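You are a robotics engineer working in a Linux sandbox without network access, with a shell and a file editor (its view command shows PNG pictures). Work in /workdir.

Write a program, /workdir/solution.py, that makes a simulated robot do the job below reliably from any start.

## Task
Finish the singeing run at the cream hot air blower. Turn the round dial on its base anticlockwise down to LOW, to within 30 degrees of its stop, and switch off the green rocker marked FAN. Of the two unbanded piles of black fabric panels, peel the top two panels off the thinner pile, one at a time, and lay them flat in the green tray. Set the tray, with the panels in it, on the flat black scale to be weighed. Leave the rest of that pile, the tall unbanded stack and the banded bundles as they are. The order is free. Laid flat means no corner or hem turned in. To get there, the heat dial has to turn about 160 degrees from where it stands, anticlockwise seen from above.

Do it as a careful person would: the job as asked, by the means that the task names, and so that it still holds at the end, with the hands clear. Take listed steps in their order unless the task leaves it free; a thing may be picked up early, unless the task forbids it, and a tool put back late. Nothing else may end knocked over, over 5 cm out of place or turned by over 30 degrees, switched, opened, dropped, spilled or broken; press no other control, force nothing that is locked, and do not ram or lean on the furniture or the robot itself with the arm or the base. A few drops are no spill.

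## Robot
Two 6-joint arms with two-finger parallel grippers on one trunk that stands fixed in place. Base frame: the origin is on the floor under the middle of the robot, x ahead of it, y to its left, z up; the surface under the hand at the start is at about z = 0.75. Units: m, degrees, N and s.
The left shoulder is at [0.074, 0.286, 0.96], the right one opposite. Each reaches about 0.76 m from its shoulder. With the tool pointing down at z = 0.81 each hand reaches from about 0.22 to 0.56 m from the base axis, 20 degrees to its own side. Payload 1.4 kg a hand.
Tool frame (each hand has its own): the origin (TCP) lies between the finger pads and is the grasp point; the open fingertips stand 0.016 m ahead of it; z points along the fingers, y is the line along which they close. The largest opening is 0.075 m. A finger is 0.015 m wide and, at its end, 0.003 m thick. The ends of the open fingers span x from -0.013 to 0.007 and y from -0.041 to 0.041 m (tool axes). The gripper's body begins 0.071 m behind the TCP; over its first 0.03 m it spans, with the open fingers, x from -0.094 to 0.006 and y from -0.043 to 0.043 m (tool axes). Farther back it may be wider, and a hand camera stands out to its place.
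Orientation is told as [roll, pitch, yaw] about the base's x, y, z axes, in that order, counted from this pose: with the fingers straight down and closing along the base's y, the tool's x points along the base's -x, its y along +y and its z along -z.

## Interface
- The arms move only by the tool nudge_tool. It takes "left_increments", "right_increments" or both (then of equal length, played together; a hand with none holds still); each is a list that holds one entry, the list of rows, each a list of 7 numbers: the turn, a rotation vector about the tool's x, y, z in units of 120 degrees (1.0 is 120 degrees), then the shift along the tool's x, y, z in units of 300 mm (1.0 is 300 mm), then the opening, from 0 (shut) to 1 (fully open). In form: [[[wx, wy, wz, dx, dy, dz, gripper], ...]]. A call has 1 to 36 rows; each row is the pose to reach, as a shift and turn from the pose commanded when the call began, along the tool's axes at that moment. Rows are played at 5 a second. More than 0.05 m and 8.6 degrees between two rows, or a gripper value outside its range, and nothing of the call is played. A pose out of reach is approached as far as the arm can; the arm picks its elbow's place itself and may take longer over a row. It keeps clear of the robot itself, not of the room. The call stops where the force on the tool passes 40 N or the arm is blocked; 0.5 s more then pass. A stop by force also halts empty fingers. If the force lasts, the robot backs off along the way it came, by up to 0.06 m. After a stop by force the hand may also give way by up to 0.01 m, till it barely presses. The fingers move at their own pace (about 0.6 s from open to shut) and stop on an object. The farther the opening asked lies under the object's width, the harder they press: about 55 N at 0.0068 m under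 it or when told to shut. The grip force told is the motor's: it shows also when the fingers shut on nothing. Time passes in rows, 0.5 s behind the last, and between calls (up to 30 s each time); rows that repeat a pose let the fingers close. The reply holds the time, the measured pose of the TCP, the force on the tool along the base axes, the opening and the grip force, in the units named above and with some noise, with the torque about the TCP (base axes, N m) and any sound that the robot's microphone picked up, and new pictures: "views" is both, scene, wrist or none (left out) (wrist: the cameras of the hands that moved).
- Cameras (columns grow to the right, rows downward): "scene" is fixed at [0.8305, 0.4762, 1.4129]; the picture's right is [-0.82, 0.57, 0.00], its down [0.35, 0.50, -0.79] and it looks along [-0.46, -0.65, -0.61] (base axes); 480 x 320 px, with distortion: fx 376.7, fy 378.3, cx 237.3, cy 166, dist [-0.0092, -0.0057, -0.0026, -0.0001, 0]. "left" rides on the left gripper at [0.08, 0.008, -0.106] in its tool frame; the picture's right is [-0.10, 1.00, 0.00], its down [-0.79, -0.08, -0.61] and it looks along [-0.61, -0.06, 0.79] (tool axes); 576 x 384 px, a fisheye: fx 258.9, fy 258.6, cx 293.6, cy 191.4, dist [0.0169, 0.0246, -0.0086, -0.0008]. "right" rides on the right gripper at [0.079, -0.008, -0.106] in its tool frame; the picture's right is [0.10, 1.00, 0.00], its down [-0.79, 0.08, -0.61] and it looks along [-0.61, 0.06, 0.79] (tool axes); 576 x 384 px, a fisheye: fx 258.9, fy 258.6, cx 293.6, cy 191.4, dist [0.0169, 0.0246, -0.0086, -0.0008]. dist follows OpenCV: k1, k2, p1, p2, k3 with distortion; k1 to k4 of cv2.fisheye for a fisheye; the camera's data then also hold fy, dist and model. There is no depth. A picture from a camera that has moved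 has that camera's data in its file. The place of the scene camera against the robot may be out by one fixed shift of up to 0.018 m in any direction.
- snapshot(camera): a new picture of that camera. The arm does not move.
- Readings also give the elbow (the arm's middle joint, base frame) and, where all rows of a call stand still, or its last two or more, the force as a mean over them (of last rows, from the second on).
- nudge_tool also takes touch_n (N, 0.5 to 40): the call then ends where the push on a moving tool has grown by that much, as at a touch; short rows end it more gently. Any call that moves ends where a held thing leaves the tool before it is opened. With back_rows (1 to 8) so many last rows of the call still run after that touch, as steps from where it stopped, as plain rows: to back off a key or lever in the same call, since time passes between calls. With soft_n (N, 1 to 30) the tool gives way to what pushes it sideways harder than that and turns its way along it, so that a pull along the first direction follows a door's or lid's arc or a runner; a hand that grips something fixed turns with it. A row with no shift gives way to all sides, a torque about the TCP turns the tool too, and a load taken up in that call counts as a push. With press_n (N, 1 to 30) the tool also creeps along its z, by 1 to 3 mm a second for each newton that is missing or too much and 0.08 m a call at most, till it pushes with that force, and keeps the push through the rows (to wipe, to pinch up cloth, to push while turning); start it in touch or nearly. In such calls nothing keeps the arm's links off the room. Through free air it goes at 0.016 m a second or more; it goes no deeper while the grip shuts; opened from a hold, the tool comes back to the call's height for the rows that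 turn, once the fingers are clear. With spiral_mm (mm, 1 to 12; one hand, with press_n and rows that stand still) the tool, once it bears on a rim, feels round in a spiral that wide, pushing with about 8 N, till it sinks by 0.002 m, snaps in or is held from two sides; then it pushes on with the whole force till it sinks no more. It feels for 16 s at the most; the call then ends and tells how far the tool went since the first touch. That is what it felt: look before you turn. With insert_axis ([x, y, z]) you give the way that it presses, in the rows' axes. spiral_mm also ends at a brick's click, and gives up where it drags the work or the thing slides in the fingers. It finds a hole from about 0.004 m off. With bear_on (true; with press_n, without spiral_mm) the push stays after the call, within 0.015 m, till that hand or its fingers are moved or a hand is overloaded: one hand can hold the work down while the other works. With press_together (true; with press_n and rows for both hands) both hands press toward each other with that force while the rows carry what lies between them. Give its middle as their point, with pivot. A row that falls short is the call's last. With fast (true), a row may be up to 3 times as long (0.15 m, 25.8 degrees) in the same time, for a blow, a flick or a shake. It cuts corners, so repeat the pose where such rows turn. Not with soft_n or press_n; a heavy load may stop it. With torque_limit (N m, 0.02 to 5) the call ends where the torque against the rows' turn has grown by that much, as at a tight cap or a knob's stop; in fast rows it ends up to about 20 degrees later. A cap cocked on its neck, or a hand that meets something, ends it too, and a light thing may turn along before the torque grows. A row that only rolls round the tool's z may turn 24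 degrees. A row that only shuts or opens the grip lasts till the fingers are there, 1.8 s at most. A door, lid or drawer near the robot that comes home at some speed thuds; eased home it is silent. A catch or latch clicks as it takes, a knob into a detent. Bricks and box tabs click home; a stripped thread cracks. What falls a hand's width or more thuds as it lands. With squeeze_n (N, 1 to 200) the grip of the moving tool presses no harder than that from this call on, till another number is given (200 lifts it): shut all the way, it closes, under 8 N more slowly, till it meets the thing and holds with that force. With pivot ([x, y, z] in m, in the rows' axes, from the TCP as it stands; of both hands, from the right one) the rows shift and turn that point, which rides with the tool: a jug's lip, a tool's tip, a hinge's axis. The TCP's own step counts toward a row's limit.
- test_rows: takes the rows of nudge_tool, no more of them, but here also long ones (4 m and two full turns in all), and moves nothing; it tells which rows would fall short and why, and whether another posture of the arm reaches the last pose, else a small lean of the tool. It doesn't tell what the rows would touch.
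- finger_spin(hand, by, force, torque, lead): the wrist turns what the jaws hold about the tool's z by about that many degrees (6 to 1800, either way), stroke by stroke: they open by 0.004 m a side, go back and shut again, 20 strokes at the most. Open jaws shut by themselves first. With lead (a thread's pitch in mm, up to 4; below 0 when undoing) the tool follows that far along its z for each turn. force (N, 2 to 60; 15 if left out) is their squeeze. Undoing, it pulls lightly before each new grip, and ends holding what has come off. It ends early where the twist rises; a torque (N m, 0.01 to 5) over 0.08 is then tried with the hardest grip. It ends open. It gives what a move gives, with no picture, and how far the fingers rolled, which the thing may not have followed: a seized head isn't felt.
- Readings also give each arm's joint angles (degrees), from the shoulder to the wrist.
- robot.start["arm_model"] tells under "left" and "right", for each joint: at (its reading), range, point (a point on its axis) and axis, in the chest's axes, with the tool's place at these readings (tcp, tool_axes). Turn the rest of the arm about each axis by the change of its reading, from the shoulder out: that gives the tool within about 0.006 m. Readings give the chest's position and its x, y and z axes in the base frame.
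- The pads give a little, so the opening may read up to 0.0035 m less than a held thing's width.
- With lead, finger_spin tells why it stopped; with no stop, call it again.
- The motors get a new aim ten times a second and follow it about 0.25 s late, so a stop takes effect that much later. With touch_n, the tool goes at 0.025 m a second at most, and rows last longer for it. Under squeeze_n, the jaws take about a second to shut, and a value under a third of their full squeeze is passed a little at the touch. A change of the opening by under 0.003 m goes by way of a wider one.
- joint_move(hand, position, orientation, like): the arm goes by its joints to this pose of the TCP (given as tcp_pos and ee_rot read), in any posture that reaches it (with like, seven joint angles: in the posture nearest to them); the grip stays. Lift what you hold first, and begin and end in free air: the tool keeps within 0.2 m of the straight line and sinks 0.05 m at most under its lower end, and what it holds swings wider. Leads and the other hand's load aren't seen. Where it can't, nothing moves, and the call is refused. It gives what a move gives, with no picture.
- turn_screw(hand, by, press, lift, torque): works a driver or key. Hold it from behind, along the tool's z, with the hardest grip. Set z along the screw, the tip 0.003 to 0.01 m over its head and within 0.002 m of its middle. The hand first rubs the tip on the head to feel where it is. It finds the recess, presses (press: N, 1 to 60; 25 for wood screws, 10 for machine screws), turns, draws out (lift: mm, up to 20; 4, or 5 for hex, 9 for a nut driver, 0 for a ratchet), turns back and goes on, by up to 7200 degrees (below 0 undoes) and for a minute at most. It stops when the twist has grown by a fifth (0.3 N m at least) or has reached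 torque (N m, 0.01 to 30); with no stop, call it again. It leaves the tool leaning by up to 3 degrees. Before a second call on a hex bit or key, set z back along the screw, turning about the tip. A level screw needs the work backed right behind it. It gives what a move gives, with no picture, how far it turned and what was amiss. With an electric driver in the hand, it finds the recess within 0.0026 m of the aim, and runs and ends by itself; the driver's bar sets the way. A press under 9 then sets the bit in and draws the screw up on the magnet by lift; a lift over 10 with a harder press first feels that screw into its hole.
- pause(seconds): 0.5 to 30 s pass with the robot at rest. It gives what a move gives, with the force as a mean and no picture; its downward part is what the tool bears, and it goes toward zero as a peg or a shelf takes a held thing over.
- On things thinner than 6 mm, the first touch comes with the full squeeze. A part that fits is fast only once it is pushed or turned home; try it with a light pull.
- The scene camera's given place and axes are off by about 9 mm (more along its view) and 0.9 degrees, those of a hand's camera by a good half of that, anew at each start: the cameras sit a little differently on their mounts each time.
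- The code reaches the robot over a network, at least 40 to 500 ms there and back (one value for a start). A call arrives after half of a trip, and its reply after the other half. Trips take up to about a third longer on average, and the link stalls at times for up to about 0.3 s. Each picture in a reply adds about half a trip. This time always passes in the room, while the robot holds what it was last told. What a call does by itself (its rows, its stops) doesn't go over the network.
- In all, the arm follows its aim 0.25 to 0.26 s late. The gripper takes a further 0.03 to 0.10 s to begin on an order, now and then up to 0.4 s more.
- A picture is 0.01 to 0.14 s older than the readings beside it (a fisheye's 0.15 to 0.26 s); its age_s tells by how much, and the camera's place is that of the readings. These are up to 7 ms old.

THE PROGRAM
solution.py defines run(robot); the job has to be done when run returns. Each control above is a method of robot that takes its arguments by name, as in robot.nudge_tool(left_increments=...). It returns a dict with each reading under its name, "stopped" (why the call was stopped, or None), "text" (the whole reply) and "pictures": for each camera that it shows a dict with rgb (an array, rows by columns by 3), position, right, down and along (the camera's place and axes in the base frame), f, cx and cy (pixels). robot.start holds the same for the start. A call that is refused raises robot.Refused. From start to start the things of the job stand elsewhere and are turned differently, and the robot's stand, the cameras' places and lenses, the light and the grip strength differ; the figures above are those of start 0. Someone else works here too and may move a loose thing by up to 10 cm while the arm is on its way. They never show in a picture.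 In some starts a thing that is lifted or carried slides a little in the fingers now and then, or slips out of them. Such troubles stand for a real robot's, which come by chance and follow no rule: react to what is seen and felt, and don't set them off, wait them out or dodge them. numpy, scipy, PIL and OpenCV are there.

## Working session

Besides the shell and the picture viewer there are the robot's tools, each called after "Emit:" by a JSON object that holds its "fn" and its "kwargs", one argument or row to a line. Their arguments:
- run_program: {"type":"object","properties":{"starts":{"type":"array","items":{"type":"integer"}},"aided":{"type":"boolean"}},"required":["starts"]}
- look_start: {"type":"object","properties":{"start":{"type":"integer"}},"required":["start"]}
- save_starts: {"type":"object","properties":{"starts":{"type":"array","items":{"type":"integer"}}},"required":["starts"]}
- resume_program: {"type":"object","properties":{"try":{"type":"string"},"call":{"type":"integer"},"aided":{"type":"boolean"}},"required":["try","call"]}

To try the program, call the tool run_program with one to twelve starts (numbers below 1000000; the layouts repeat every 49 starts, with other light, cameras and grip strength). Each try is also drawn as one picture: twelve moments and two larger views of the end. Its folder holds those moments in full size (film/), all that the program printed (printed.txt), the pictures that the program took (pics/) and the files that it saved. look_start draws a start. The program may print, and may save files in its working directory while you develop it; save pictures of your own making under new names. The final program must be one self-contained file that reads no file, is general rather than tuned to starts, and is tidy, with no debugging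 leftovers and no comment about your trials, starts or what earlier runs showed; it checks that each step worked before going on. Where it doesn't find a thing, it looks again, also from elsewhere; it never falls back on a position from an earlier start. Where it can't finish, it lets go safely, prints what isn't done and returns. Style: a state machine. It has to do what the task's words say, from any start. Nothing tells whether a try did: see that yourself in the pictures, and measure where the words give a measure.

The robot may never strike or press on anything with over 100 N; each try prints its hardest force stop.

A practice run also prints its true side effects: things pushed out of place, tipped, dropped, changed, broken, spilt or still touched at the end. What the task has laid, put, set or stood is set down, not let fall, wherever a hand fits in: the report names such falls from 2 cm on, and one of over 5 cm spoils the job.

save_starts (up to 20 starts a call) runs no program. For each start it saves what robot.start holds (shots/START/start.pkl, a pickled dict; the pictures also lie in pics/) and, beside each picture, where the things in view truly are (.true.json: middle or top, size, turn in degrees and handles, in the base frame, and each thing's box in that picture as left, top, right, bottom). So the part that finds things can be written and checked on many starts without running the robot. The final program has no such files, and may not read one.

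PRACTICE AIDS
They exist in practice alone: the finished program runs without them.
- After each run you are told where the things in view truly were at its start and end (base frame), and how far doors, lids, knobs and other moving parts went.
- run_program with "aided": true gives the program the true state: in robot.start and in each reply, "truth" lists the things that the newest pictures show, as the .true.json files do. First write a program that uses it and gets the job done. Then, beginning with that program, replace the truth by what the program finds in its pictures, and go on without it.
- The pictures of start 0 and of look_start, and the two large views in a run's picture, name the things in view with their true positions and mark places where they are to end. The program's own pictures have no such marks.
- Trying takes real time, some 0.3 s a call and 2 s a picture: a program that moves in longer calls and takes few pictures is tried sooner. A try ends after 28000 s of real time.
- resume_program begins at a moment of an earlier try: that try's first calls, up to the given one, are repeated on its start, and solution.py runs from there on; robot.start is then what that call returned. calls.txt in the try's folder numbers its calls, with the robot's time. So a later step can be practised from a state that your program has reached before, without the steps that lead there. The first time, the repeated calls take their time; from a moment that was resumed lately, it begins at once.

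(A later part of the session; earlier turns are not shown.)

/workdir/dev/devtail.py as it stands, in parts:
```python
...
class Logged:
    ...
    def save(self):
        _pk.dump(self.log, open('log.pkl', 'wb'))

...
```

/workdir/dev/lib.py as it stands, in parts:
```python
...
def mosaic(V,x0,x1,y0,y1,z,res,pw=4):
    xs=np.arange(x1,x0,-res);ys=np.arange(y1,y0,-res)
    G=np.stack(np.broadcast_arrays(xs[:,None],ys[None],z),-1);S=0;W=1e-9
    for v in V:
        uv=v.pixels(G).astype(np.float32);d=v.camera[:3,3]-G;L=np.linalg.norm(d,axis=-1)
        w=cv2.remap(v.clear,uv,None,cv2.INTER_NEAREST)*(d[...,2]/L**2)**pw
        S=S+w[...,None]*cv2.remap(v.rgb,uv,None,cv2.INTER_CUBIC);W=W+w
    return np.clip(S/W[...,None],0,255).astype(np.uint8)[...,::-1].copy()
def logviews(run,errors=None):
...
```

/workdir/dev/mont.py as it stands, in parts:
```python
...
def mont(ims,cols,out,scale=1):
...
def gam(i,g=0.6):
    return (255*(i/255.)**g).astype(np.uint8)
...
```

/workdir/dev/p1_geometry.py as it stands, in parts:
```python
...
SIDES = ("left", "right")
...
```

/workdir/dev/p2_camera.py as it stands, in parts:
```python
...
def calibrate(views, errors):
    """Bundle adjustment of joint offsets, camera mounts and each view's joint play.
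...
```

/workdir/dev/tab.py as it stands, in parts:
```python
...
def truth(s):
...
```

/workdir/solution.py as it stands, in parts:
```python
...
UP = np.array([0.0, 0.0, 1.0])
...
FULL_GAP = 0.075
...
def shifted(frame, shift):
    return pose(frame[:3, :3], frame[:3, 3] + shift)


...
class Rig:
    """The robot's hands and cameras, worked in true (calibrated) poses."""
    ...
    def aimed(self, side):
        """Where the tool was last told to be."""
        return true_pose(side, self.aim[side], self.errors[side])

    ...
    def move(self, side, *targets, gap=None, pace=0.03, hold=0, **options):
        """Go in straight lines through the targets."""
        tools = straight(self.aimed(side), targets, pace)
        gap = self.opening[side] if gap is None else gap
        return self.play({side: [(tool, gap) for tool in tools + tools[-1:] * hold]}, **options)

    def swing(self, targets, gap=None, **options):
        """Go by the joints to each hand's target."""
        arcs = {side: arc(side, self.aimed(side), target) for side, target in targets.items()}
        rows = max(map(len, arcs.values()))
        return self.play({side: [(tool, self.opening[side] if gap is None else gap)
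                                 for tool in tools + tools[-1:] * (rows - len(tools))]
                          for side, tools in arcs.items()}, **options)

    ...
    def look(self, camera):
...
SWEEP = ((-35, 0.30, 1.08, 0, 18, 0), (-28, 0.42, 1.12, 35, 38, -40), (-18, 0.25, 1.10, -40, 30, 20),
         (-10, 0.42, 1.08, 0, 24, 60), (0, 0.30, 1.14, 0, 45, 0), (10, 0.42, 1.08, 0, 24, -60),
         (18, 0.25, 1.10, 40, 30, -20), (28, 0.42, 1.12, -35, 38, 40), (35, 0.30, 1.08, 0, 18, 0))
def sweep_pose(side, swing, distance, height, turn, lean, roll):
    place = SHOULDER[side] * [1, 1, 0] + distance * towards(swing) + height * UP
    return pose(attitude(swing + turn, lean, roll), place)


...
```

```bash
cd /workdir/dev; cat p3_rig.py devtail.py lib.py mont.py show.py tab.py ex5.py; ls ../runs
```

```text
# ----------------------------------------------------------------------------
# Moving the hands
# ----------------------------------------------------------------------------

class Rig:
    """The robot's hands and cameras, worked in true (calibrated) poses."""

    def __init__(self, robot):
        self.robot = robot
        self.last = robot.start
        self.errors = {side: np.zeros(15) for side in SIDES}
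        self.aim = {side: self.read(side) for side in SIDES}
        self.opening = {side: min(FULL_GAP, self.gap(side)) for side in SIDES}

    def read(self, side):
        return pose(spin("xyz", self.last[side + "_ee_rot"]) @ FINGERS_DOWN, self.last[side + "_tcp_pos"])

    def tool(self, side):
        """Where the tool is."""
        return true_pose(side, self.read(side), self.errors[side])

    def aimed(self, side):
        """Where the tool was last told to be."""
        return true_pose(side, self.aim[side], self.errors[side])

    def gap(self, side):
        return self.last[side + "_finger_gap"]

    def force(self, side):
        return np.array(self.last[side + "_force"])

    def play(self, paths, **options):
        """Play each hand's list of (pose, finger gap). Returns why it was stopped, or None."""
        for first in range(0, max(map(len, paths.values())), 36):
            rows = {}
            for side, path in paths.items():
                origin, steps = inverse(self.aim[side]), []
                for tool, gap in path[first:first + 36]:
                    self.aim[side], self.opening[side] = read_pose(side, tool, self.errors[side]), gap
                    step = origin @ self.aim[side]
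                    steps.append(np.r_[np.degrees(rotvec(step)) / 120, step[:3, 3] / 0.3,
                                       np.clip(gap / FULL_GAP, 0, 1)].tolist())
                rows[side + "_increments"] = [steps]
            self.last = self.robot.nudge_tool(**rows, **options)
            if self.last["stopped"] or "press_n" in options or "soft_n" in options:
                self.aim.update({side: self.read(side) for side in paths})
            if self.last["stopped"]:
                return self.last["stopped"]
        return None

    def move(self, side, *targets, gap=None, pace=0.03, hold=0, **options):
        """Go in straight lines through the targets."""
        tools = straight(self.aimed(side), targets, pace)
        gap = self.opening[side] if gap is None else gap
        return self.play({side: [(tool, gap) for tool in tools + tools[-1:] * hold]}, **options)

    def swing(self, targets, gap=None, **options):
        """Go by the joints to each hand's target."""
        arcs = {side: arc(side, self.aimed(side), target) for side, target in targets.items()}
        rows = max(map(len, arcs.values()))
        return self.play({side: [(tool, self.opening[side] if gap is None else gap)
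                                 for tool in tools + tools[-1:] * (rows - len(tools))]
                          for side, tools in arcs.items()}, **options)

    def grip(self, side, gap, rows=3, **options):
        return self.play({side: [(self.aimed(side), gap)] * rows}, **options)

    def settle(self, side, target, within=0.001):
        """Take out what the soft joints leave between the tool and its target."""
        for _ in range(4):
            miss = target[:3, 3] - self.tool(side)[:3, 3]
            if np.linalg.norm(miss) < within:
                break
            self.move(side, shifted(self.aimed(side), miss))

    def look(self, camera):
        if camera in SIDES:
            self.last = self.robot.pause(seconds=0.5)
        picture = self.robot.snapshot(camera=camera)["pictures"][camera]
        if camera in SIDES:
            return View(picture, camera, self.read(camera), self.errors[camera])
        return View(picture)


def straight(start, targets, pace=0.03):
    """Poses along straight lines, no more than the pace apart."""
    tools = [start]
    for target in targets:
        begin = tools[-1]
        distance, angle = apart(begin, target)
        rows = max(1, int(np.ceil(max(distance / pace, angle / min(8, 400 * pace)))))
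        tools += [between(begin, target, (row + 1) / rows) for row in range(rows)]
    return tools[1:]


def arc(side, start, target):
    """Poses along the way on which all joints turn evenly."""
    a, b = joints_for(side, start)[0], joints_for(side, target)[0]
    for rows in itertools.count(2):
        tools = [arm_at(side, a + (b - a) * row / rows)[0] for row in range(rows + 1)]
        if np.all(np.max([apart(*pair) for pair in zip(tools, tools[1:])], axis=0) < (0.04, 7.5)):
            return tools[1:]


# The calibration sweep, high above the table: (swing, distance, height, turn, lean, roll).
SWEEP = ((-35, 0.30, 1.08, 0, 18, 0), (-28, 0.42, 1.12, 35, 38, -40), (-18, 0.25, 1.10, -40, 30, 20),
         (-10, 0.42, 1.08, 0, 24, 60), (0, 0.30, 1.14, 0, 45, 0), (10, 0.42, 1.08, 0, 24, -60),
         (18, 0.25, 1.10, 40, 30, -20), (28, 0.42, 1.12, -35, 38, 40), (35, 0.30, 1.08, 0, 18, 0))


def sweep_pose(side, swing, distance, height, turn, lean, roll):
    place = SHOULDER[side] * [1, 1, 0] + distance * towards(swing) + height * UP
    return pose(attitude(swing + turn, lean, roll), place)


# ---- development only ----
import pickle as _pk
np.set_printoptions(precision=4, suppress=True, linewidth=220)


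class Logged:
    def __init__(self, robot):
        self._r = robot; self.start = robot.start; self.Refused = robot.Refused
        self.log = [('start', {}, robot.start)]
        self.truth = robot.start.get('truth')

    def __getattr__(self, name):
        f = getattr(self._r, name)
        def call(**kw):
            r = f(**kw); self.log.append((name, kw, r)); self.truth = r.get('truth', self.truth)
            return r
        return call

    def save(self):
        _pk.dump(self.log, open('log.pkl', 'wb'))

    def thing(self, name):
        return [t for t in self.truth or [] if t['name'] == name]


def say(g, s, tag=''):
    L = g.last; E = g.tool(s)
    print(f"{tag} t={L['time_s']} p={E[:3, 3]} err={((E[:3, 3] - g.aimed(s)[:3, 3]) * 1000).round(1)} "
          f"F={L[s + '_force']} gap={L[s + '_finger_gap']} g={L[s + '_grasp_force']}", 'dq', np.degrees(joints_for(s, g.read(s))[0] - joints_for(s, g.aim[s])[0]).round(1), (L['stopped'] or '')[:90], L.get('sound', ''))


def panels(r, n=3):
    for t in sorted(r.thing('black quarter panel'), key=lambda t: -t['top_z'])[:n]:
        print('     ', t['centre'], 'top', t['top_z'], 'open', t['lies_open'], 'cz', [c[2] for c in t['own_corners']])


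def resumed(robot, run):
    r = Logged(robot)
    L = _pk.load(open(f'/workdir/runs/{run}/log.pkl', 'rb'))
    r.start = L[-2][2]; g = Rig(r)
    g.errors = _pk.load(open(f'/workdir/runs/{run}/errors.pkl', 'rb'))
    return r, g


def hide(g):
    """end with pictures of nothing, so that the report is short"""
    for s in SIDES:
        g.move(s, shifted(g.aimed(s), UP * max(0.01, .98 - g.aimed(s)[2, 3])))
    g.swing({'left': sweep_pose('left', 90, .3, 1.14, 0, 50, 0), 'right': sweep_pose('right', -110, .3, 1.14, 0, 50, 0)})
import glob,pickle,sys,time,os,json
for _f in sorted(glob.glob('/workdir/dev/p[0-9]_*.py')):exec(compile(open(_f).read(),_f,'exec'))
from mont import mont,gam,lab
np.set_printoptions(precision=3,suppress=True,linewidth=200)
def rd(st,s):return pose(spin('xyz',st[s+'_ee_rot'])@FINGERS_DOWN,st[s+'_tcp_pos'])
def oldviews(run,idx=None):
    L=[e for e in pickle.load(open(f'/workdir/runs/{run}/log.pkl','rb')) if e['cam']!='scene']
    if idx is not None:L=[L[i] for i in idx]
    C={s:np.zeros(15) for s in SIDES}
    V=[View(e['reply']['pictures'][e['cam']],e['cam'],rd(e['state'],e['cam']),C[e['cam']]) for e in L]
    for v,e in zip(V,L):v.truth=e['reply'].get('truth')
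    return V,C
def calviews(run):
    V,C=oldviews(run);cams,c=pickle.load(open(f'/workdir/dev/cal_{run}.pkl','rb'))
    for v,T in zip(V,cams):v.camera=T
    return V,c
def mosaic(V,x0,x1,y0,y1,z,res,pw=4):
    xs=np.arange(x1,x0,-res);ys=np.arange(y1,y0,-res)
    G=np.stack(np.broadcast_arrays(xs[:,None],ys[None],z),-1);S=0;W=1e-9
    for v in V:
        uv=v.pixels(G).astype(np.float32);d=v.camera[:3,3]-G;L=np.linalg.norm(d,axis=-1)
        w=cv2.remap(v.clear,uv,None,cv2.INTER_NEAREST)*(d[...,2]/L**2)**pw
        S=S+w[...,None]*cv2.remap(v.rgb,uv,None,cv2.INTER_CUBIC);W=W+w
    return np.clip(S/W[...,None],0,255).astype(np.uint8)[...,::-1].copy()
def logviews(run,errors=None):
    L=pickle.load(open(glob.glob(f'/workdir/runs/{run}*/log.pkl')[0],'rb'));V=[];st=L[0][2]
    errors=errors or {s:np.zeros(15) for s in SIDES}
    for k,(n,kw,r) in enumerate(L):
        if 'left_tcp_pos' in r:st=r
        if n=='snapshot':
            c=kw['camera'];p=r['pictures'][c]
            v=View(p) if c=='scene' else View(p,c,rd(st,c),errors[c]);v.truth=r.get('truth');v.call=k;v.state=st;V.append(v)
    return V
import cv2,sys,numpy as np
def mont(ims,cols,out,scale=1):
    h=max(i.shape[0] for i in ims);w=max(i.shape[1] for i in ims)
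    rows=(len(ims)+cols-1)//cols
    M=np.zeros((rows*h,cols*w,3),np.uint8)
    for k,i in enumerate(ims):
        if i.ndim==2:i=np.dstack([i]*3)
        M[k//cols*h:k//cols*h+i.shape[0],k%cols*w:k%cols*w+i.shape[1]]=i
    if scale!=1:M=cv2.resize(M,None,fx=scale,fy=scale,interpolation=cv2.INTER_CUBIC if scale>1 else cv2.INTER_AREA)
    cv2.imwrite(out,M)
def gam(i,g=0.6):
    return (255*(i/255.)**g).astype(np.uint8)
def lab(i,t):
    i=i.copy();cv2.putText(i,str(t),(4,16),0,0.55,(0,255,255),2);return i
import sys,glob
from mont import *
run=sys.argv[1];F=sorted(f for f in glob.glob(f'/workdir/runs/{run}*/pics/*.png') if '/000_' not in f)
sel=eval('F'+sys.argv[2]) if len(sys.argv)>2 else F
print(len(F),[f.split('/')[-1][:-4] for f in sel])
mont([lab(gam(cv2.imread(f),.7),f.split('/')[-1][:-4]) for f in sel],int(sys.argv[3]) if len(sys.argv)>3 else 3,'/workdir/view/a.png',float(sys.argv[4]) if len(sys.argv)>4 else .85)
import json,pickle,numpy as np
def truth(s):
    T={}
    for c in ['scene','right','left']:
        seen={}
        for t in json.load(open(f'/workdir/shots/{s}/pics/000_{c}.true.json'))['things']:
            seen.setdefault(t['name'],[]).append(t)
        for k,v in seen.items():
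            if len(v)>len(T.get(k,[])):T[k]=v
    return T
if __name__=='__main__':
  names=set()
  for s in range(52):
    T=truth(s);names|=set(T)
    d=pickle.load(open(f'shots/{s}/start.pkl','rb'))
    g=lambda n,k,i=0:T[n][i].get(k) if n in T else None
    print(s,'dial',g('heat dial','centre'),g('heat dial','now'),'fan',g('fan switch','centre')[:2],g('fan switch','axis')[0],'tray',g('green tray','centre')[:2],g('green tray','yaw'),'sc',g('kitchen scale','centre')[:2],g('kitchen scale','yaw'),'pan',g('black quarter panel','centre'),'bun',g('banded black bundle','centre'))
  print(names)
def run(robot):
    r = Logged(robot); g = Rig(r); V = []
    for row in SWEEP:
        g.swing({s: sweep_pose(s, *row) for s in SIDES}, gap=FULL_GAP)
        V += [g.look(s) for s in SIDES]
    n, X = calibrate(V, g.errors)
    _pk.dump(g.errors, open('errors.pkl', 'wb'))
    g.swing({'left': sweep_pose('left', -20, .38, 1.0, 0, 15, 0), 'right': sweep_pose('right', -20, .22, 1.02, 0, 10, 0)})
    g.look('left')
    import sys; sys.stdout = open('out.txt', 'w')
    try: job(r, g)
    finally: r.save(); sys.stdout.flush()
def job(r, g):
    s = 'left'
    rng = np.random.default_rng(int(r.start['left_tcp_pos'][1] * 1e4))
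    def tops(): return sorted(r.thing('black quarter panel'), key=lambda t: -t['centre'][2])
    for k in range(16):
        c = np.array(tops()[0]['own_corners'])
        F = level(*(c[0] + c[1])[:2] / 2, .767, bearing(c[0] - c[1]) - 90)
        u = rng.choice([.04, .06, .08]); gap = rng.choice([.05, .06]); depth = rng.choice([.012, .022, .035]); mode = ['direct', 'sq6', 'grad', 'sq30'][k % 4]
        p = carry(F, [u, .003 if u < .05 else .006, 0])
        for lean in range(10, 60, 2):
            R = attitude(bearing(F[:3, 0]) - 8, lean); T = pose(R, p - R[:, 2] * TIP)
            if joints_for(s, read_pose(s, shifted(T, UP * .03), g.errors[s]))[1] < .503: break
        if k == 0: g.swing({s: shifted(T, [-.03, 0, .08])})
        g.move(s, shifted(T, UP * .012), gap=gap, hold=1, squeeze_n=200); g.settle(s, shifted(T, UP * .012), .002)
        top = g.aimed(s)
        g.move(s, shifted(top, -UP * (.012 + depth)), pace=.007); p0 = g.tool(s)[:3, 3] - T[:3, 3]; f0 = g.force(s)[2]; t0 = g.last['time_s']
        if mode == 'grad': st = g.play({s: [(g.aimed(s), v) for v in np.linspace(gap, 0, 10)]})
        else: st = g.grip(s, 0, 2, **({} if mode == 'direct' else {'squeeze_n': int(mode[2:])}))
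        if st: g.grip(s, 0, 2)
        a = (g.gap(s), g.last[s + '_grasp_force']); p1 = g.tool(s)[:3, 3] - T[:3, 3]; t1 = g.last['time_s']; z1 = tops()[0]['top_z']
        st2 = g.move(s, shifted(top, UP * .04), pace=.012)
        t = tops()
        print(f'{mode:6} u{u} gap{gap} d{depth} l{lean} | {(p0 * 1000).round()} F{f0} {(p1 * 1000).round()} {t1 - t0:.1f}s {a} z{z1} |', g.gap(s), g.last[s + '_grasp_force'], t[0]['top_z'], t[1]['top_z'], 'STOP' * bool(st), 'STOP2' * bool(st2), 'OK' * (t[0]['top_z'] > .79))
        g.move(s, shifted(top, -UP * .010), pace=.012)
        g.grip(s, gap, 1); g.move(s, shifted(top, UP * .01))
    hide(g); g.look('left'); g.look('right')
004_start0
005_start0
005_start1
005_start22
006_start4
007_start4
008_start4
009_start4
010_start1
010_start10
010_start13
```

View /workdir/start0/pics/000_scene.png

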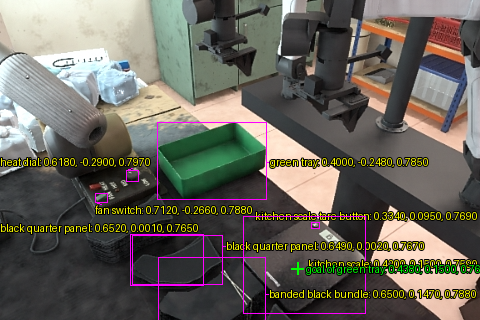

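```bash
cd /workdir/dev; python3 show.py 006_start4 "[:18]" 4 0.7; cat ../shots/0/pics/000_scene.true.json | python3 -c "
import json,sys
d=json.load(sys.stdin)
seen=set()
for t in d['things']:
    if t['name'] in seen: continue
    seen.add(t['name']); print(json.dumps(t)[:600])
"
```

```text
19 ['003_left', '005_right', '009_left', '011_right', '015_left', '017_right', '021_left', '023_right', '026_left', '029_right', '032_left', '034_right', '038_left', '040_right', '044_left', '046_right', '050_left', '052_right']
{"name": "heat dial", "centre": [0.618, -0.29, 0.797], "handles": [[0.618, -0.29, 0.801]], "moves": "turns", "axis": [0.0, 0.0, -1.0], "pivot": [0.618, -0.29, 0.785], "now": 60.0, "shut_open": [-110.0, 110.0], "box": [126, 170, 138, 181]}
{"name": "black quarter panel", "centre": [0.649, 0.002, 0.767], "corners": [[0.709, 0.016, 0.767], [0.569, 0.055, 0.767], [0.557, -0.028, 0.767], [0.728, -0.049, 0.767]], "top_z": 0.767, "own_corners": [[0.569, 0.055, 0.767], [0.557, -0.028, 0.767], [0.728, -0.049, 0.767], [0.709, 0.016, 0.767]], "lies_open": 1.0, "box": [132, 235, 222, 284]}
{"name": "done tray", "top": [0.4, -0.248, 0.754], "size": [0.254, 0.164], "yaw": -4.0}
{"name": "green tray", "centre": [0.4, -0.248, 0.785], "size": [0.26, 0.17, 0.07], "yaw": -4.0, "tilt": 0, "foot_top_z": [0.75, 0.82], "box": [157, 122, 266, 199]}
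{"name": "kitchen scale pan", "top": [0.438, 0.15, 0.768], "size": [0.146, 0.14], "yaw": -90.0}
{"name": "fan switch", "centre": [0.712, -0.266, 0.788], "handles": [[0.721, -0.266, 0.791]], "moves": "turns", "axis": [0.0, 1.0, 0.0], "pivot": [0.712, -0.266, 0.786], "now": 12.0, "shut_open": [-12.0, 12.0], "box": [95, 193, 107, 202]}
{"name": "kitchen scale tare button", "centre": [0.334, 0.095, 0.769], "handles": [[0.334, 0.095, 0.771]], "moves": "slides", "axis": [0.0, 0.0, -1.0], "now": -0.0, "shut_open": [0.0, 0.002], "box": [311, 222, 319, 228]}
{"name": "kitchen scale", "centre": [0.42, 0.15, 0.759], "size": [0.17, 0.22, 0.018], "yaw": -90.0, "tilt": 0, "foot_top_z": [0.75, 0.768], "box": [243, 216, 365, 313]}
{"name": "banded black bundle", "centre": [0.65, 0.147, 0.788], "size": [0.11, 0.173, 0.077], "yaw": -90.0, "tilt": 0, "foot_top_z": [0.75, 0.827], "box": [158, 257, 265, 333]}
```

View /workdir/view/a.png

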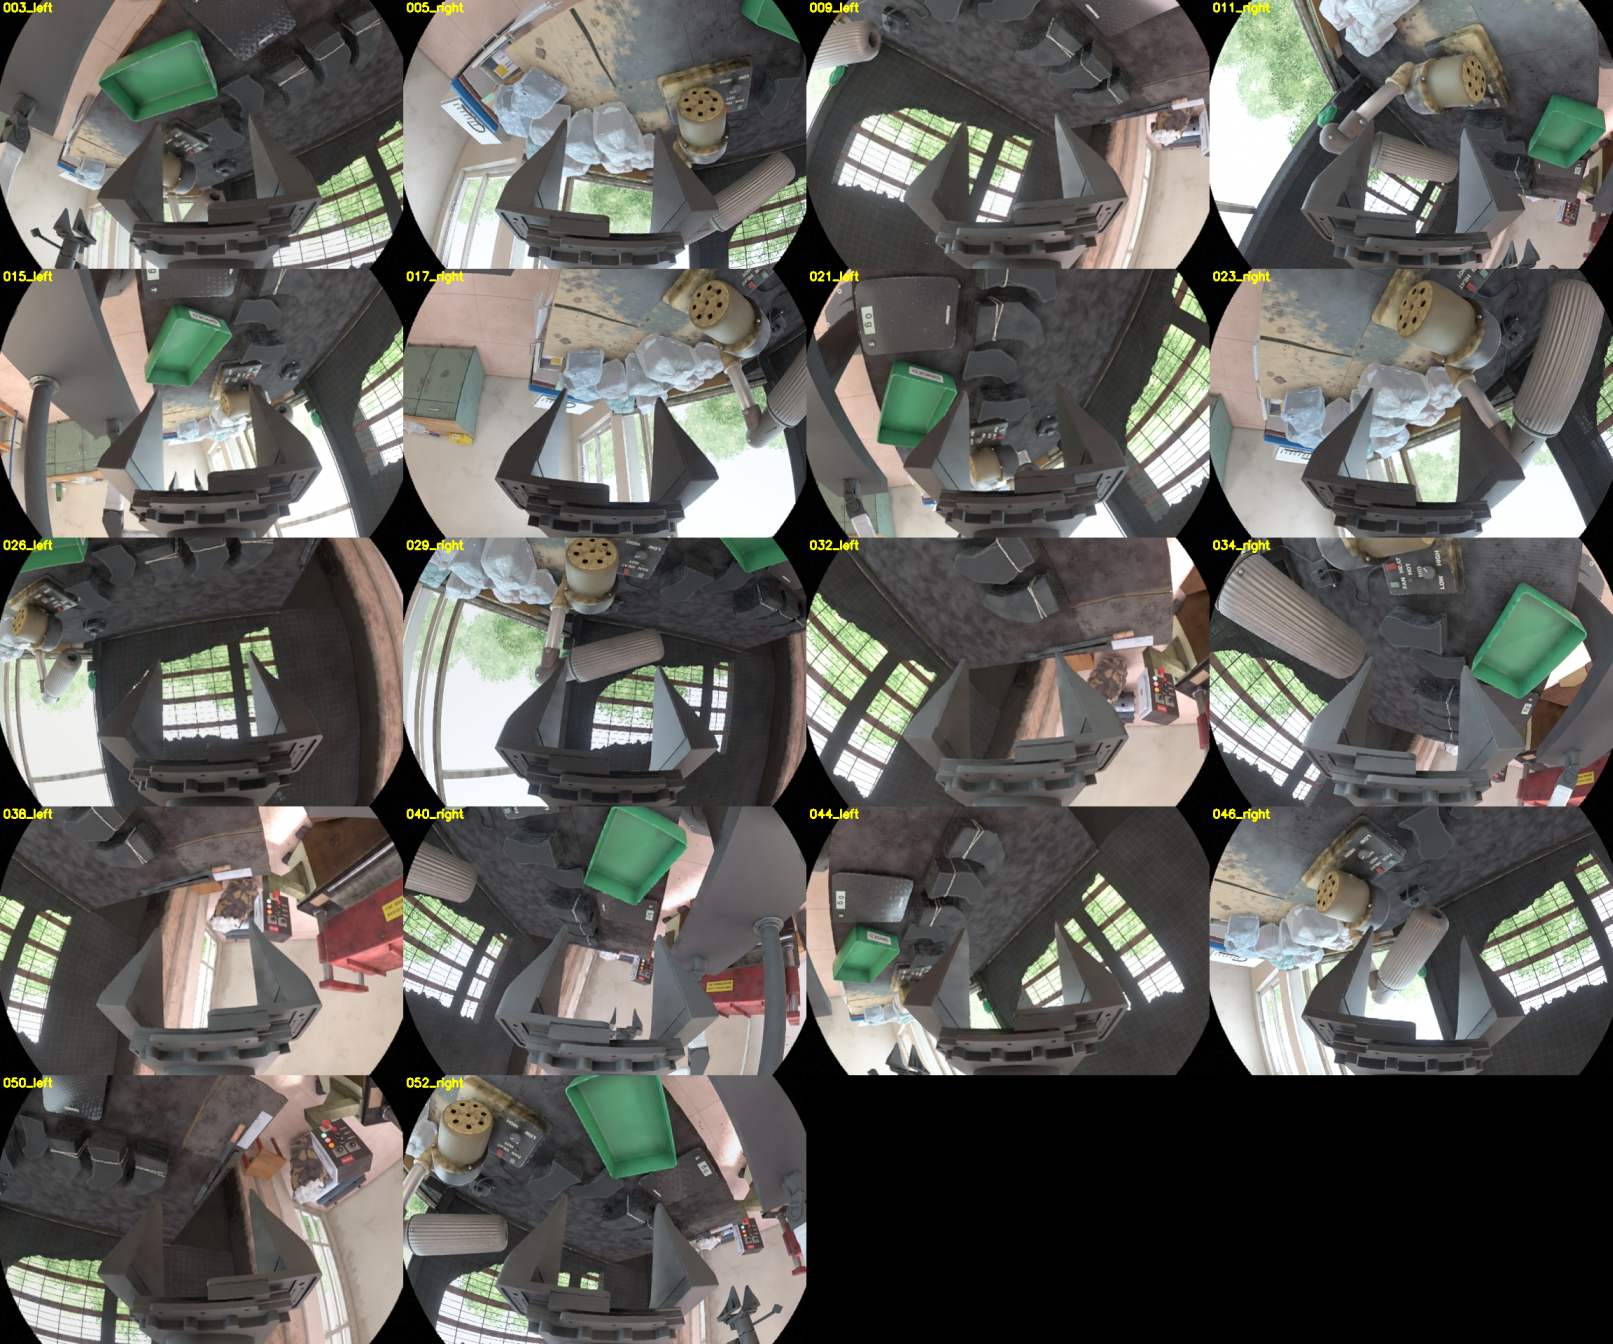

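```bash
cd /workdir/dev; cat > lay.py <<'E'
from tab import *
def layout(s):
    T=truth(s)
    d=T['heat dial'][0]['centre'];f=T['fan switch'][0]
    yaw=np.degrees(np.arctan2(-f['axis'][0],f['axis'][1]))
    tr=T['green tray'][0];sc=T['kitchen scale'][0]
    return dict(dial=d[:2],yaw=round(yaw,1),now=T['heat dial'][0]['now'],fan=f['now'],tray=tr['centre'][:2],tyaw=tr['yaw'],scale=sc['centre'][:2],syaw=sc['yaw'],pile=(sorted(T['black quarter panel'],key=lambda t:-t['top_z'])[0]['own_corners'] if 'black quarter panel' in T else None))
if __name__=='__main__':
    for s in range(49):
        L=layout(s);d=pickle.load(open(f'/workdir/shots/{s}/start.pkl','rb'))
        c=np.array(L['pile']) if L['pile'] else None
        print(s,L['dial'],L['yaw'],L['now'],L['fan'],'tray',L['tray'],L['tyaw'],'sc',L['scale'],L['syaw'],'p',None if c is None else ((c[0]+c[1])[:2]/2-L['dial']).round(3),'z',round(d['left_tcp_pos'][2],2))
E
python3 lay.py
```

```text
0 [0.618, -0.29] -0.0 60.0 12.0 tray [0.4, -0.248] -4.0 sc [0.42, 0.15] -90.0 p [-0.055  0.304] z 1.02
1 [0.618, -0.24] -0.0 60.0 12.0 tray [0.395, -0.081] 62.0 sc [0.42, 0.2] -90.0 p [-0.055  0.304] z 1.02
2 [0.568, -0.29] -0.0 60.0 12.0 tray [0.335, -0.123] -85.0 sc [0.37, 0.15] -90.0 p [-0.055  0.304] z 1.02
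3 [0.568, -0.29] -0.0 60.0 12.0 tray [0.365, -0.191] -97.0 sc [0.37, 0.15] -90.0 p [-0.055  0.304] z 1.02
4 [0.568, -0.24] -0.0 60.0 12.0 tray [0.354, -0.059] -115.0 sc [0.37, 0.2] -90.0 p [-0.055  0.304] z 1.02
5 [0.618, -0.24] -0.0 60.0 12.0 tray [0.414, -0.033] 89.0 sc [0.42, 0.2] -90.0 p [-0.055  0.304] z 1.02
6 [0.568, -0.14] -0.0 60.0 12.0 tray [0.318, -0.033] -92.0 sc [0.37, 0.3] -90.0 p [-0.055  0.304] z 1.02
7 [0.568, -0.24] -0.0 60.0 12.0 tray [0.342, -0.192] 86.0 sc [0.37, 0.2] -90.0 p [-0.055  0.304] z 1.02
8 [0.568, -0.14] -0.0 60.0 12.0 tray [0.363, 0.095] -3.0 sc [0.37, 0.3] -90.0 p [-0.055  0.304] z 1.02
9 [0.568, -0.24] -0.0 60.0 12.0 tray [0.343, -0.137] -115.0 sc [0.37, 0.2] -90.0 p [-0.055  0.304] z 1.02
10 [0.568, -0.24] -0.0 60.0 12.0 tray [0.379, -0.14] 82.0 sc [0.37, 0.2] -90.0 p [-0.055  0.304] z 1.02
11 [0.568, -0.29] -0.0 60.0 12.0 tray [0.37, -0.129] -96.0 sc [0.37, 0.15] -90.0 p [-0.055  0.304] z 1.02
12 [0.568, -0.24] -0.0 60.0 12.0 tray [0.365, -0.085] 76.0 sc [0.37, 0.2] -90.0 p [-0.055  0.304] z 1.02
13 [0.568, -0.19] -0.0 60.0 12.0 tray [0.363, -0.014] -177.0 sc [0.37, 0.25] -90.0 p [-0.055  0.304] z 1.02
14 [0.568, -0.29] -0.0 60.0 12.0 tray [0.374, -0.253] -94.0 sc [0.37, 0.15] -90.0 p [-0.055  0.304] z 1.02Traceback (most recent call last):
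  File "/workdir/dev/lay.py", line 10, in <module>
    L=layout(s);d=pickle.load(open(f'/workdir/shots/{s}/start.pkl','rb'))
  File "/workdir/dev/lay.py", line 6, in layout
    tr=T['green tray'][0];sc=T['kitchen scale'][0]
                             ~^^^^^^^^^^^^^^^^^
KeyError: 'kitchen scale'
```

```bash
cd /workdir/dev; cat > lay.py <<'E'
from tab import *
def layout(s):
    T=truth(s)
    d=T['heat dial'][0]['centre'];f=T['fan switch'][0]
    yaw=np.degrees(np.arctan2(-f['axis'][0],f['axis'][1]))
    tr=T['green tray'][0]
    return dict(dial=d[:2],yaw=round(yaw,1),tray=tr['centre'][:2],tyaw=tr['yaw'])
if __name__=='__main__':
    for s in range(15,49):
        L=layout(s);d=pickle.load(open(f'/workdir/shots/{s}/start.pkl','rb'))
        print(s,L['dial'],L['yaw'],L['tray'],L['tyaw'],'z',round(d['left_tcp_pos'][2],2))
    pickle.dump([layout(s) for s in range(49)],open('layouts.pkl','wb'))
E
python3 lay.py
```

```text
15 [0.303, -0.571] -45.0 [0.316, -0.279] -26.0 z 0.87
16 [0.568, -0.19] -0.0 [0.355, -0.111] 62.0 z 1.02
17 [0.568, -0.14] -0.0 [0.354, -0.012] 100.0 z 1.02
18 [0.568, -0.24] -0.0 [0.357, -0.162] 111.0 z 1.02
19 [0.618, -0.24] -0.0 [0.435, -0.21] -93.0 z 1.02
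20 [0.568, -0.29] -0.0 [0.361, -0.16] 80.0 z 1.02
21 [0.568, -0.24] -0.0 [0.363, -0.198] 85.0 z 1.02
22 [0.618, -0.19] -0.0 [0.397, 0.038] 2.0 z 1.02
23 [0.568, -0.24] -0.0 [0.344, -0.062] -84.0 z 1.02
24 [0.618, -0.19] -0.0 [0.391, -0.01] 85.0 z 1.02
25 [0.568, -0.24] -0.0 [0.35, -0.167] -110.0 z 1.02
26 [0.568, -0.29] -0.0 [0.347, -0.133] 120.0 z 1.02
27 [0.618, -0.24] -0.0 [0.386, -0.148] -88.0 z 1.02
28 [0.618, -0.24] -0.0 [0.414, -0.147] -88.0 z 1.02
29 [0.568, -0.19] -0.0 [0.356, -0.103] -99.0 z 1.02
30 [0.607, 0.267] 45.0 [0.378, 0.194] -24.0 z 1.02
31 [0.568, -0.19] -0.0 [0.366, 0.014] -96.0 z 1.02
32 [0.618, -0.29] -0.0 [0.382, -0.236] 104.0 z 1.02
33 [0.568, -0.19] -0.0 [0.347, -0.173] -104.0 z 1.02
34 [0.568, -0.29] -0.0 [0.356, -0.082] 9.0 z 1.02
35 [0.568, -0.24] -0.0 [0.36, -0.181] 103.0 z 1.02
36 [0.568, -0.24] -0.0 [0.361, -0.099] 89.0 z 1.02
37 [0.568, -0.24] -0.0 [0.324, -0.186] -97.0 z 1.02
38 [0.568, -0.19] -0.0 [0.341, 0.006] -77.0 z 1.02
39 [0.618, -0.24] -0.0 [0.409, -0.047] -103.0 z 1.02
40 [0.568, -0.29] -0.0 [0.353, -0.152] -114.0 z 1.02
41 [0.568, -0.24] -0.0 [0.338, -0.147] 84.0 z 1.02
42 [0.618, -0.24] -0.0 [0.423, -0.032] -4.0 z 1.02
43 [0.568, -0.14] -0.0 [0.367, 0.048] -88.0 z 1.02
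44 [0.568, -0.24] -0.0 [0.377, -0.121] 88.0 z 1.02
45 [0.568, -0.24] -0.0 [0.336, -0.06] 81.0 z 1.02
46 [0.568, -0.19] -0.0 [0.346, -0.126] -68.0 z 1.02
47 [0.568, -0.19] -0.0 [0.338, 0.02] 91.0 z 1.02
48 [0.568, -0.24] -0.0 [0.348, -0.106] 79.0 z 1.02
```

```bash
cd /workdir/dev; cat > t6.py <<'E'
from lib import *
ims=[]
for run in ['006_start4','010_start10']:
    V=logviews(run)[:18];E={s:np.zeros(15) for s in SIDES};t=time.time();n,X=calibrate(V,E);print(n,len(X),time.time()-t)
    for z in (.767,.814):ims.append(gam(mosaic(V,.2,.8,-.45,.55,z,.00125),.6))
    print({t['name']:sum(u['name']==t['name'] for u in v.truth) for v in V for t in v.truth})
mont(ims,2,'/workdir/view/a.png')
E
python3 t6.py
```

```text
{'left': 1103, 'right': 1079} 439 3.751657009124756
{'heat dial': 1, 'black quarter panel': 2, 'done tray': 1, 'green tray': 1, 'kitchen scale pan': 1, 'fan switch': 1, 'kitchen scale tare button': 1, 'kitchen scale': 1, 'banded black bundle': 1, 'hot air blower': 1, 'banded black panel': 5, 'white rubber band': 1, 'blower head': 1, 'black collar panel': 7, 'plastic template': 1}
{'left': 966, 'right': 901} 345 3.9187097549438477
{'heat dial': 1, 'black quarter panel': 2, 'done tray': 1, 'green tray': 1, 'kitchen scale pan': 1, 'fan switch': 1, 'kitchen scale tare button': 1, 'kitchen scale': 1, 'banded black bundle': 1, 'bag of panels': 1, 'hot air blower': 1, 'banded black panel': 4, 'blower head': 1, 'white rubber band': 1, 'black collar panel': 8, 'plastic template': 1, 'taped steel rod': 1}
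```

View /workdir/view/a.png

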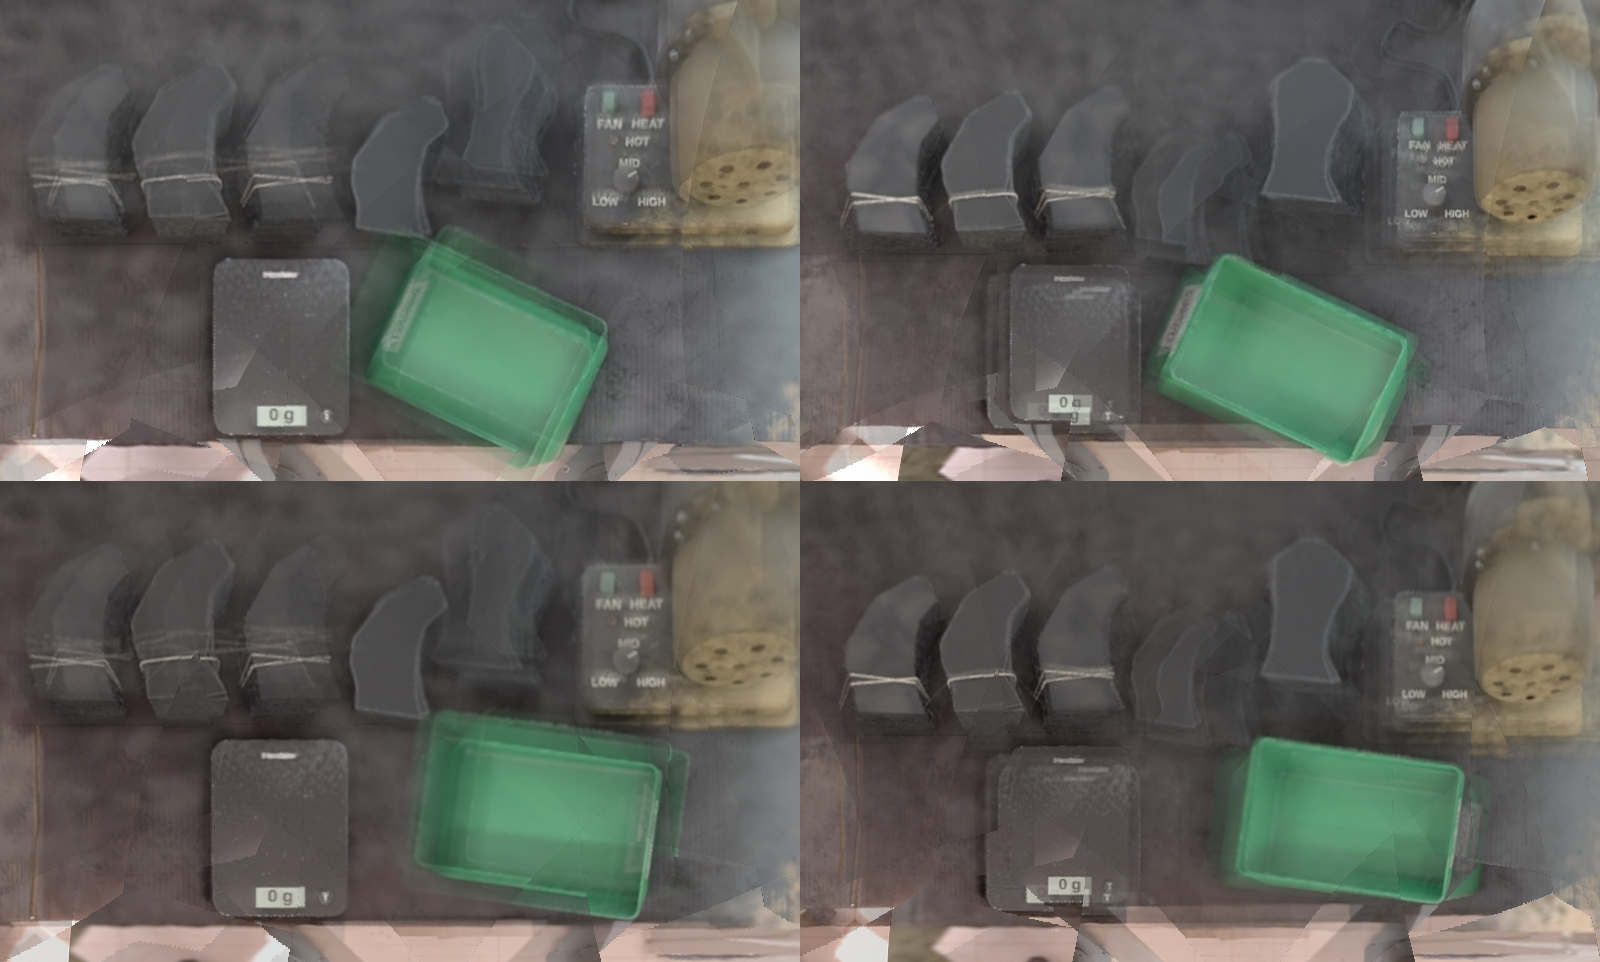

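```bash
cd /workdir/dev; cat > t7.py <<'E'
from lib import *
R=[]
for s in range(60):
    d=pickle.load(open(f'/workdir/shots/{s}/start.pkl','rb'))
    for c in SIDES:
        im=d['pictures'][c]['rgb'].astype(np.float32);p=im[300:330,215:235];g=im.mean(2)
        hp=g-cv2.GaussianBlur(g,(0,0),1.5)
        R.append((s,c,np.median(g[20:200,150:430]),np.median(np.abs(hp[20:200,150:430])),np.percentile(np.abs(hp[:,100:470]),99),np.log(im[20:,100:470,0].mean()/im[20:,100:470,2].mean())))
    if s in(0,15,30,1,2):print(s,[(d[c+'_tcp_pos'],d[c+'_ee_rot']) for c in SIDES])
for k,n in ((2,'bright'),(3,'noise'),(4,'sharp'),(5,'cast')):
    S=sorted(R,key=lambda r:r[k]);print(n,[(r[0],r[1][0],round(float(r[k]),2)) for r in S[:6]+S[-6:]])
E
python3 t7.py
cat > ex6.py <<'E'
def run(robot):
    r = Logged(robot); g = Rig(r); V = []
    for s in SIDES:
        g.move(s, shifted(g.aimed(s), UP * max(0.01, 1.08 - g.aimed(s)[2, 3])))
    for row in SWEEP:
        print(g.swing({s: sweep_pose(s, *row) for s in SIDES}, gap=FULL_GAP))
        V += [g.look(s) for s in SIDES]
    g.swing({'left': sweep_pose('left', 75, .25, 1.14, 0, 70, 0), 'right': sweep_pose('right', -100, .25, 1.14, 0, 70, 0)})
    g.look('scene'); g.look('left'); g.look('right')
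    r.save()
E
cat p[1-9]_*.py devtail.py ex6.py > ../solution.py
```

```text
0 [([0.2694, 0.0517, 1.0195], [-0.1, -0.5, -0.1]), ([0.2844, -0.2734, 1.0185], [0.5, -0.3, -0.1])]
1 [([0.2522, 0.1032, 1.0186], [-0.2, 0.4, 0.0]), ([0.2417, -0.486, 1.0208], [-0.6, 0.2, -0.1])]
2 [([0.3059, 0.2983, 1.0192], [-0.2, -0.1, -0.6]), ([0.2227, -0.5077, 1.0183], [-0.8, 0.1, -0.2])]
15 [([0.2416, 0.3137, 0.8743], [13.8, -37.1, -21.0]), ([0.2406, -0.312, 0.8732], [-12.7, -37.3, 20.7])]
30 [([0.286, 0.3589, 1.0182], [0.3, 0.1, -0.5]), ([0.3994, -0.3028, 0.8851], [-0.4, -0.6, 0.0])]
bright [(18, 'l', 28.33), (58, 'l', 31.0), (55, 'l', 31.33), (16, 'l', 33.33), (59, 'l', 34.33), (25, 'l', 35.0), (23, 'r', 106.33), (12, 'r', 107.67), (48, 'r', 110.0), (4, 'r', 110.33), (22, 'r', 113.33), (31, 'r', 115.67)]
noise [(15, 'r', 0.61), (30, 'r', 0.61), (28, 'r', 0.71), (40, 'l', 0.71), (17, 'l', 0.72), (56, 'r', 0.73), (4, 'r', 1.59), (48, 'r', 1.63), (12, 'r', 1.64), (31, 'r', 1.68), (23, 'r', 1.7), (22, 'r', 1.75)]
sharp [(25, 'r', 12.75), (40, 'l', 13.52), (54, 'l', 14.58), (51, 'r', 15.52), (29, 'r', 15.92), (28, 'r', 16.16), (48, 'l', 36.86), (22, 'r', 38.38), (39, 'r', 38.78), (42, 'l', 38.89), (23, 'r', 39.12), (35, 'l', 41.13)]
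cast [(6, 'r', -0.08), (35, 'r', -0.05), (44, 'l', 0.0), (3, 'r', 0.02), (46, 'l', 0.02), (6, 'l', 0.02), (40, 'l', 0.31), (20, 'r', 0.31), (28, 'l', 0.33), (29, 'r', 0.36), (15, 'l', 0.41), (30, 'r', 0.45)]
```

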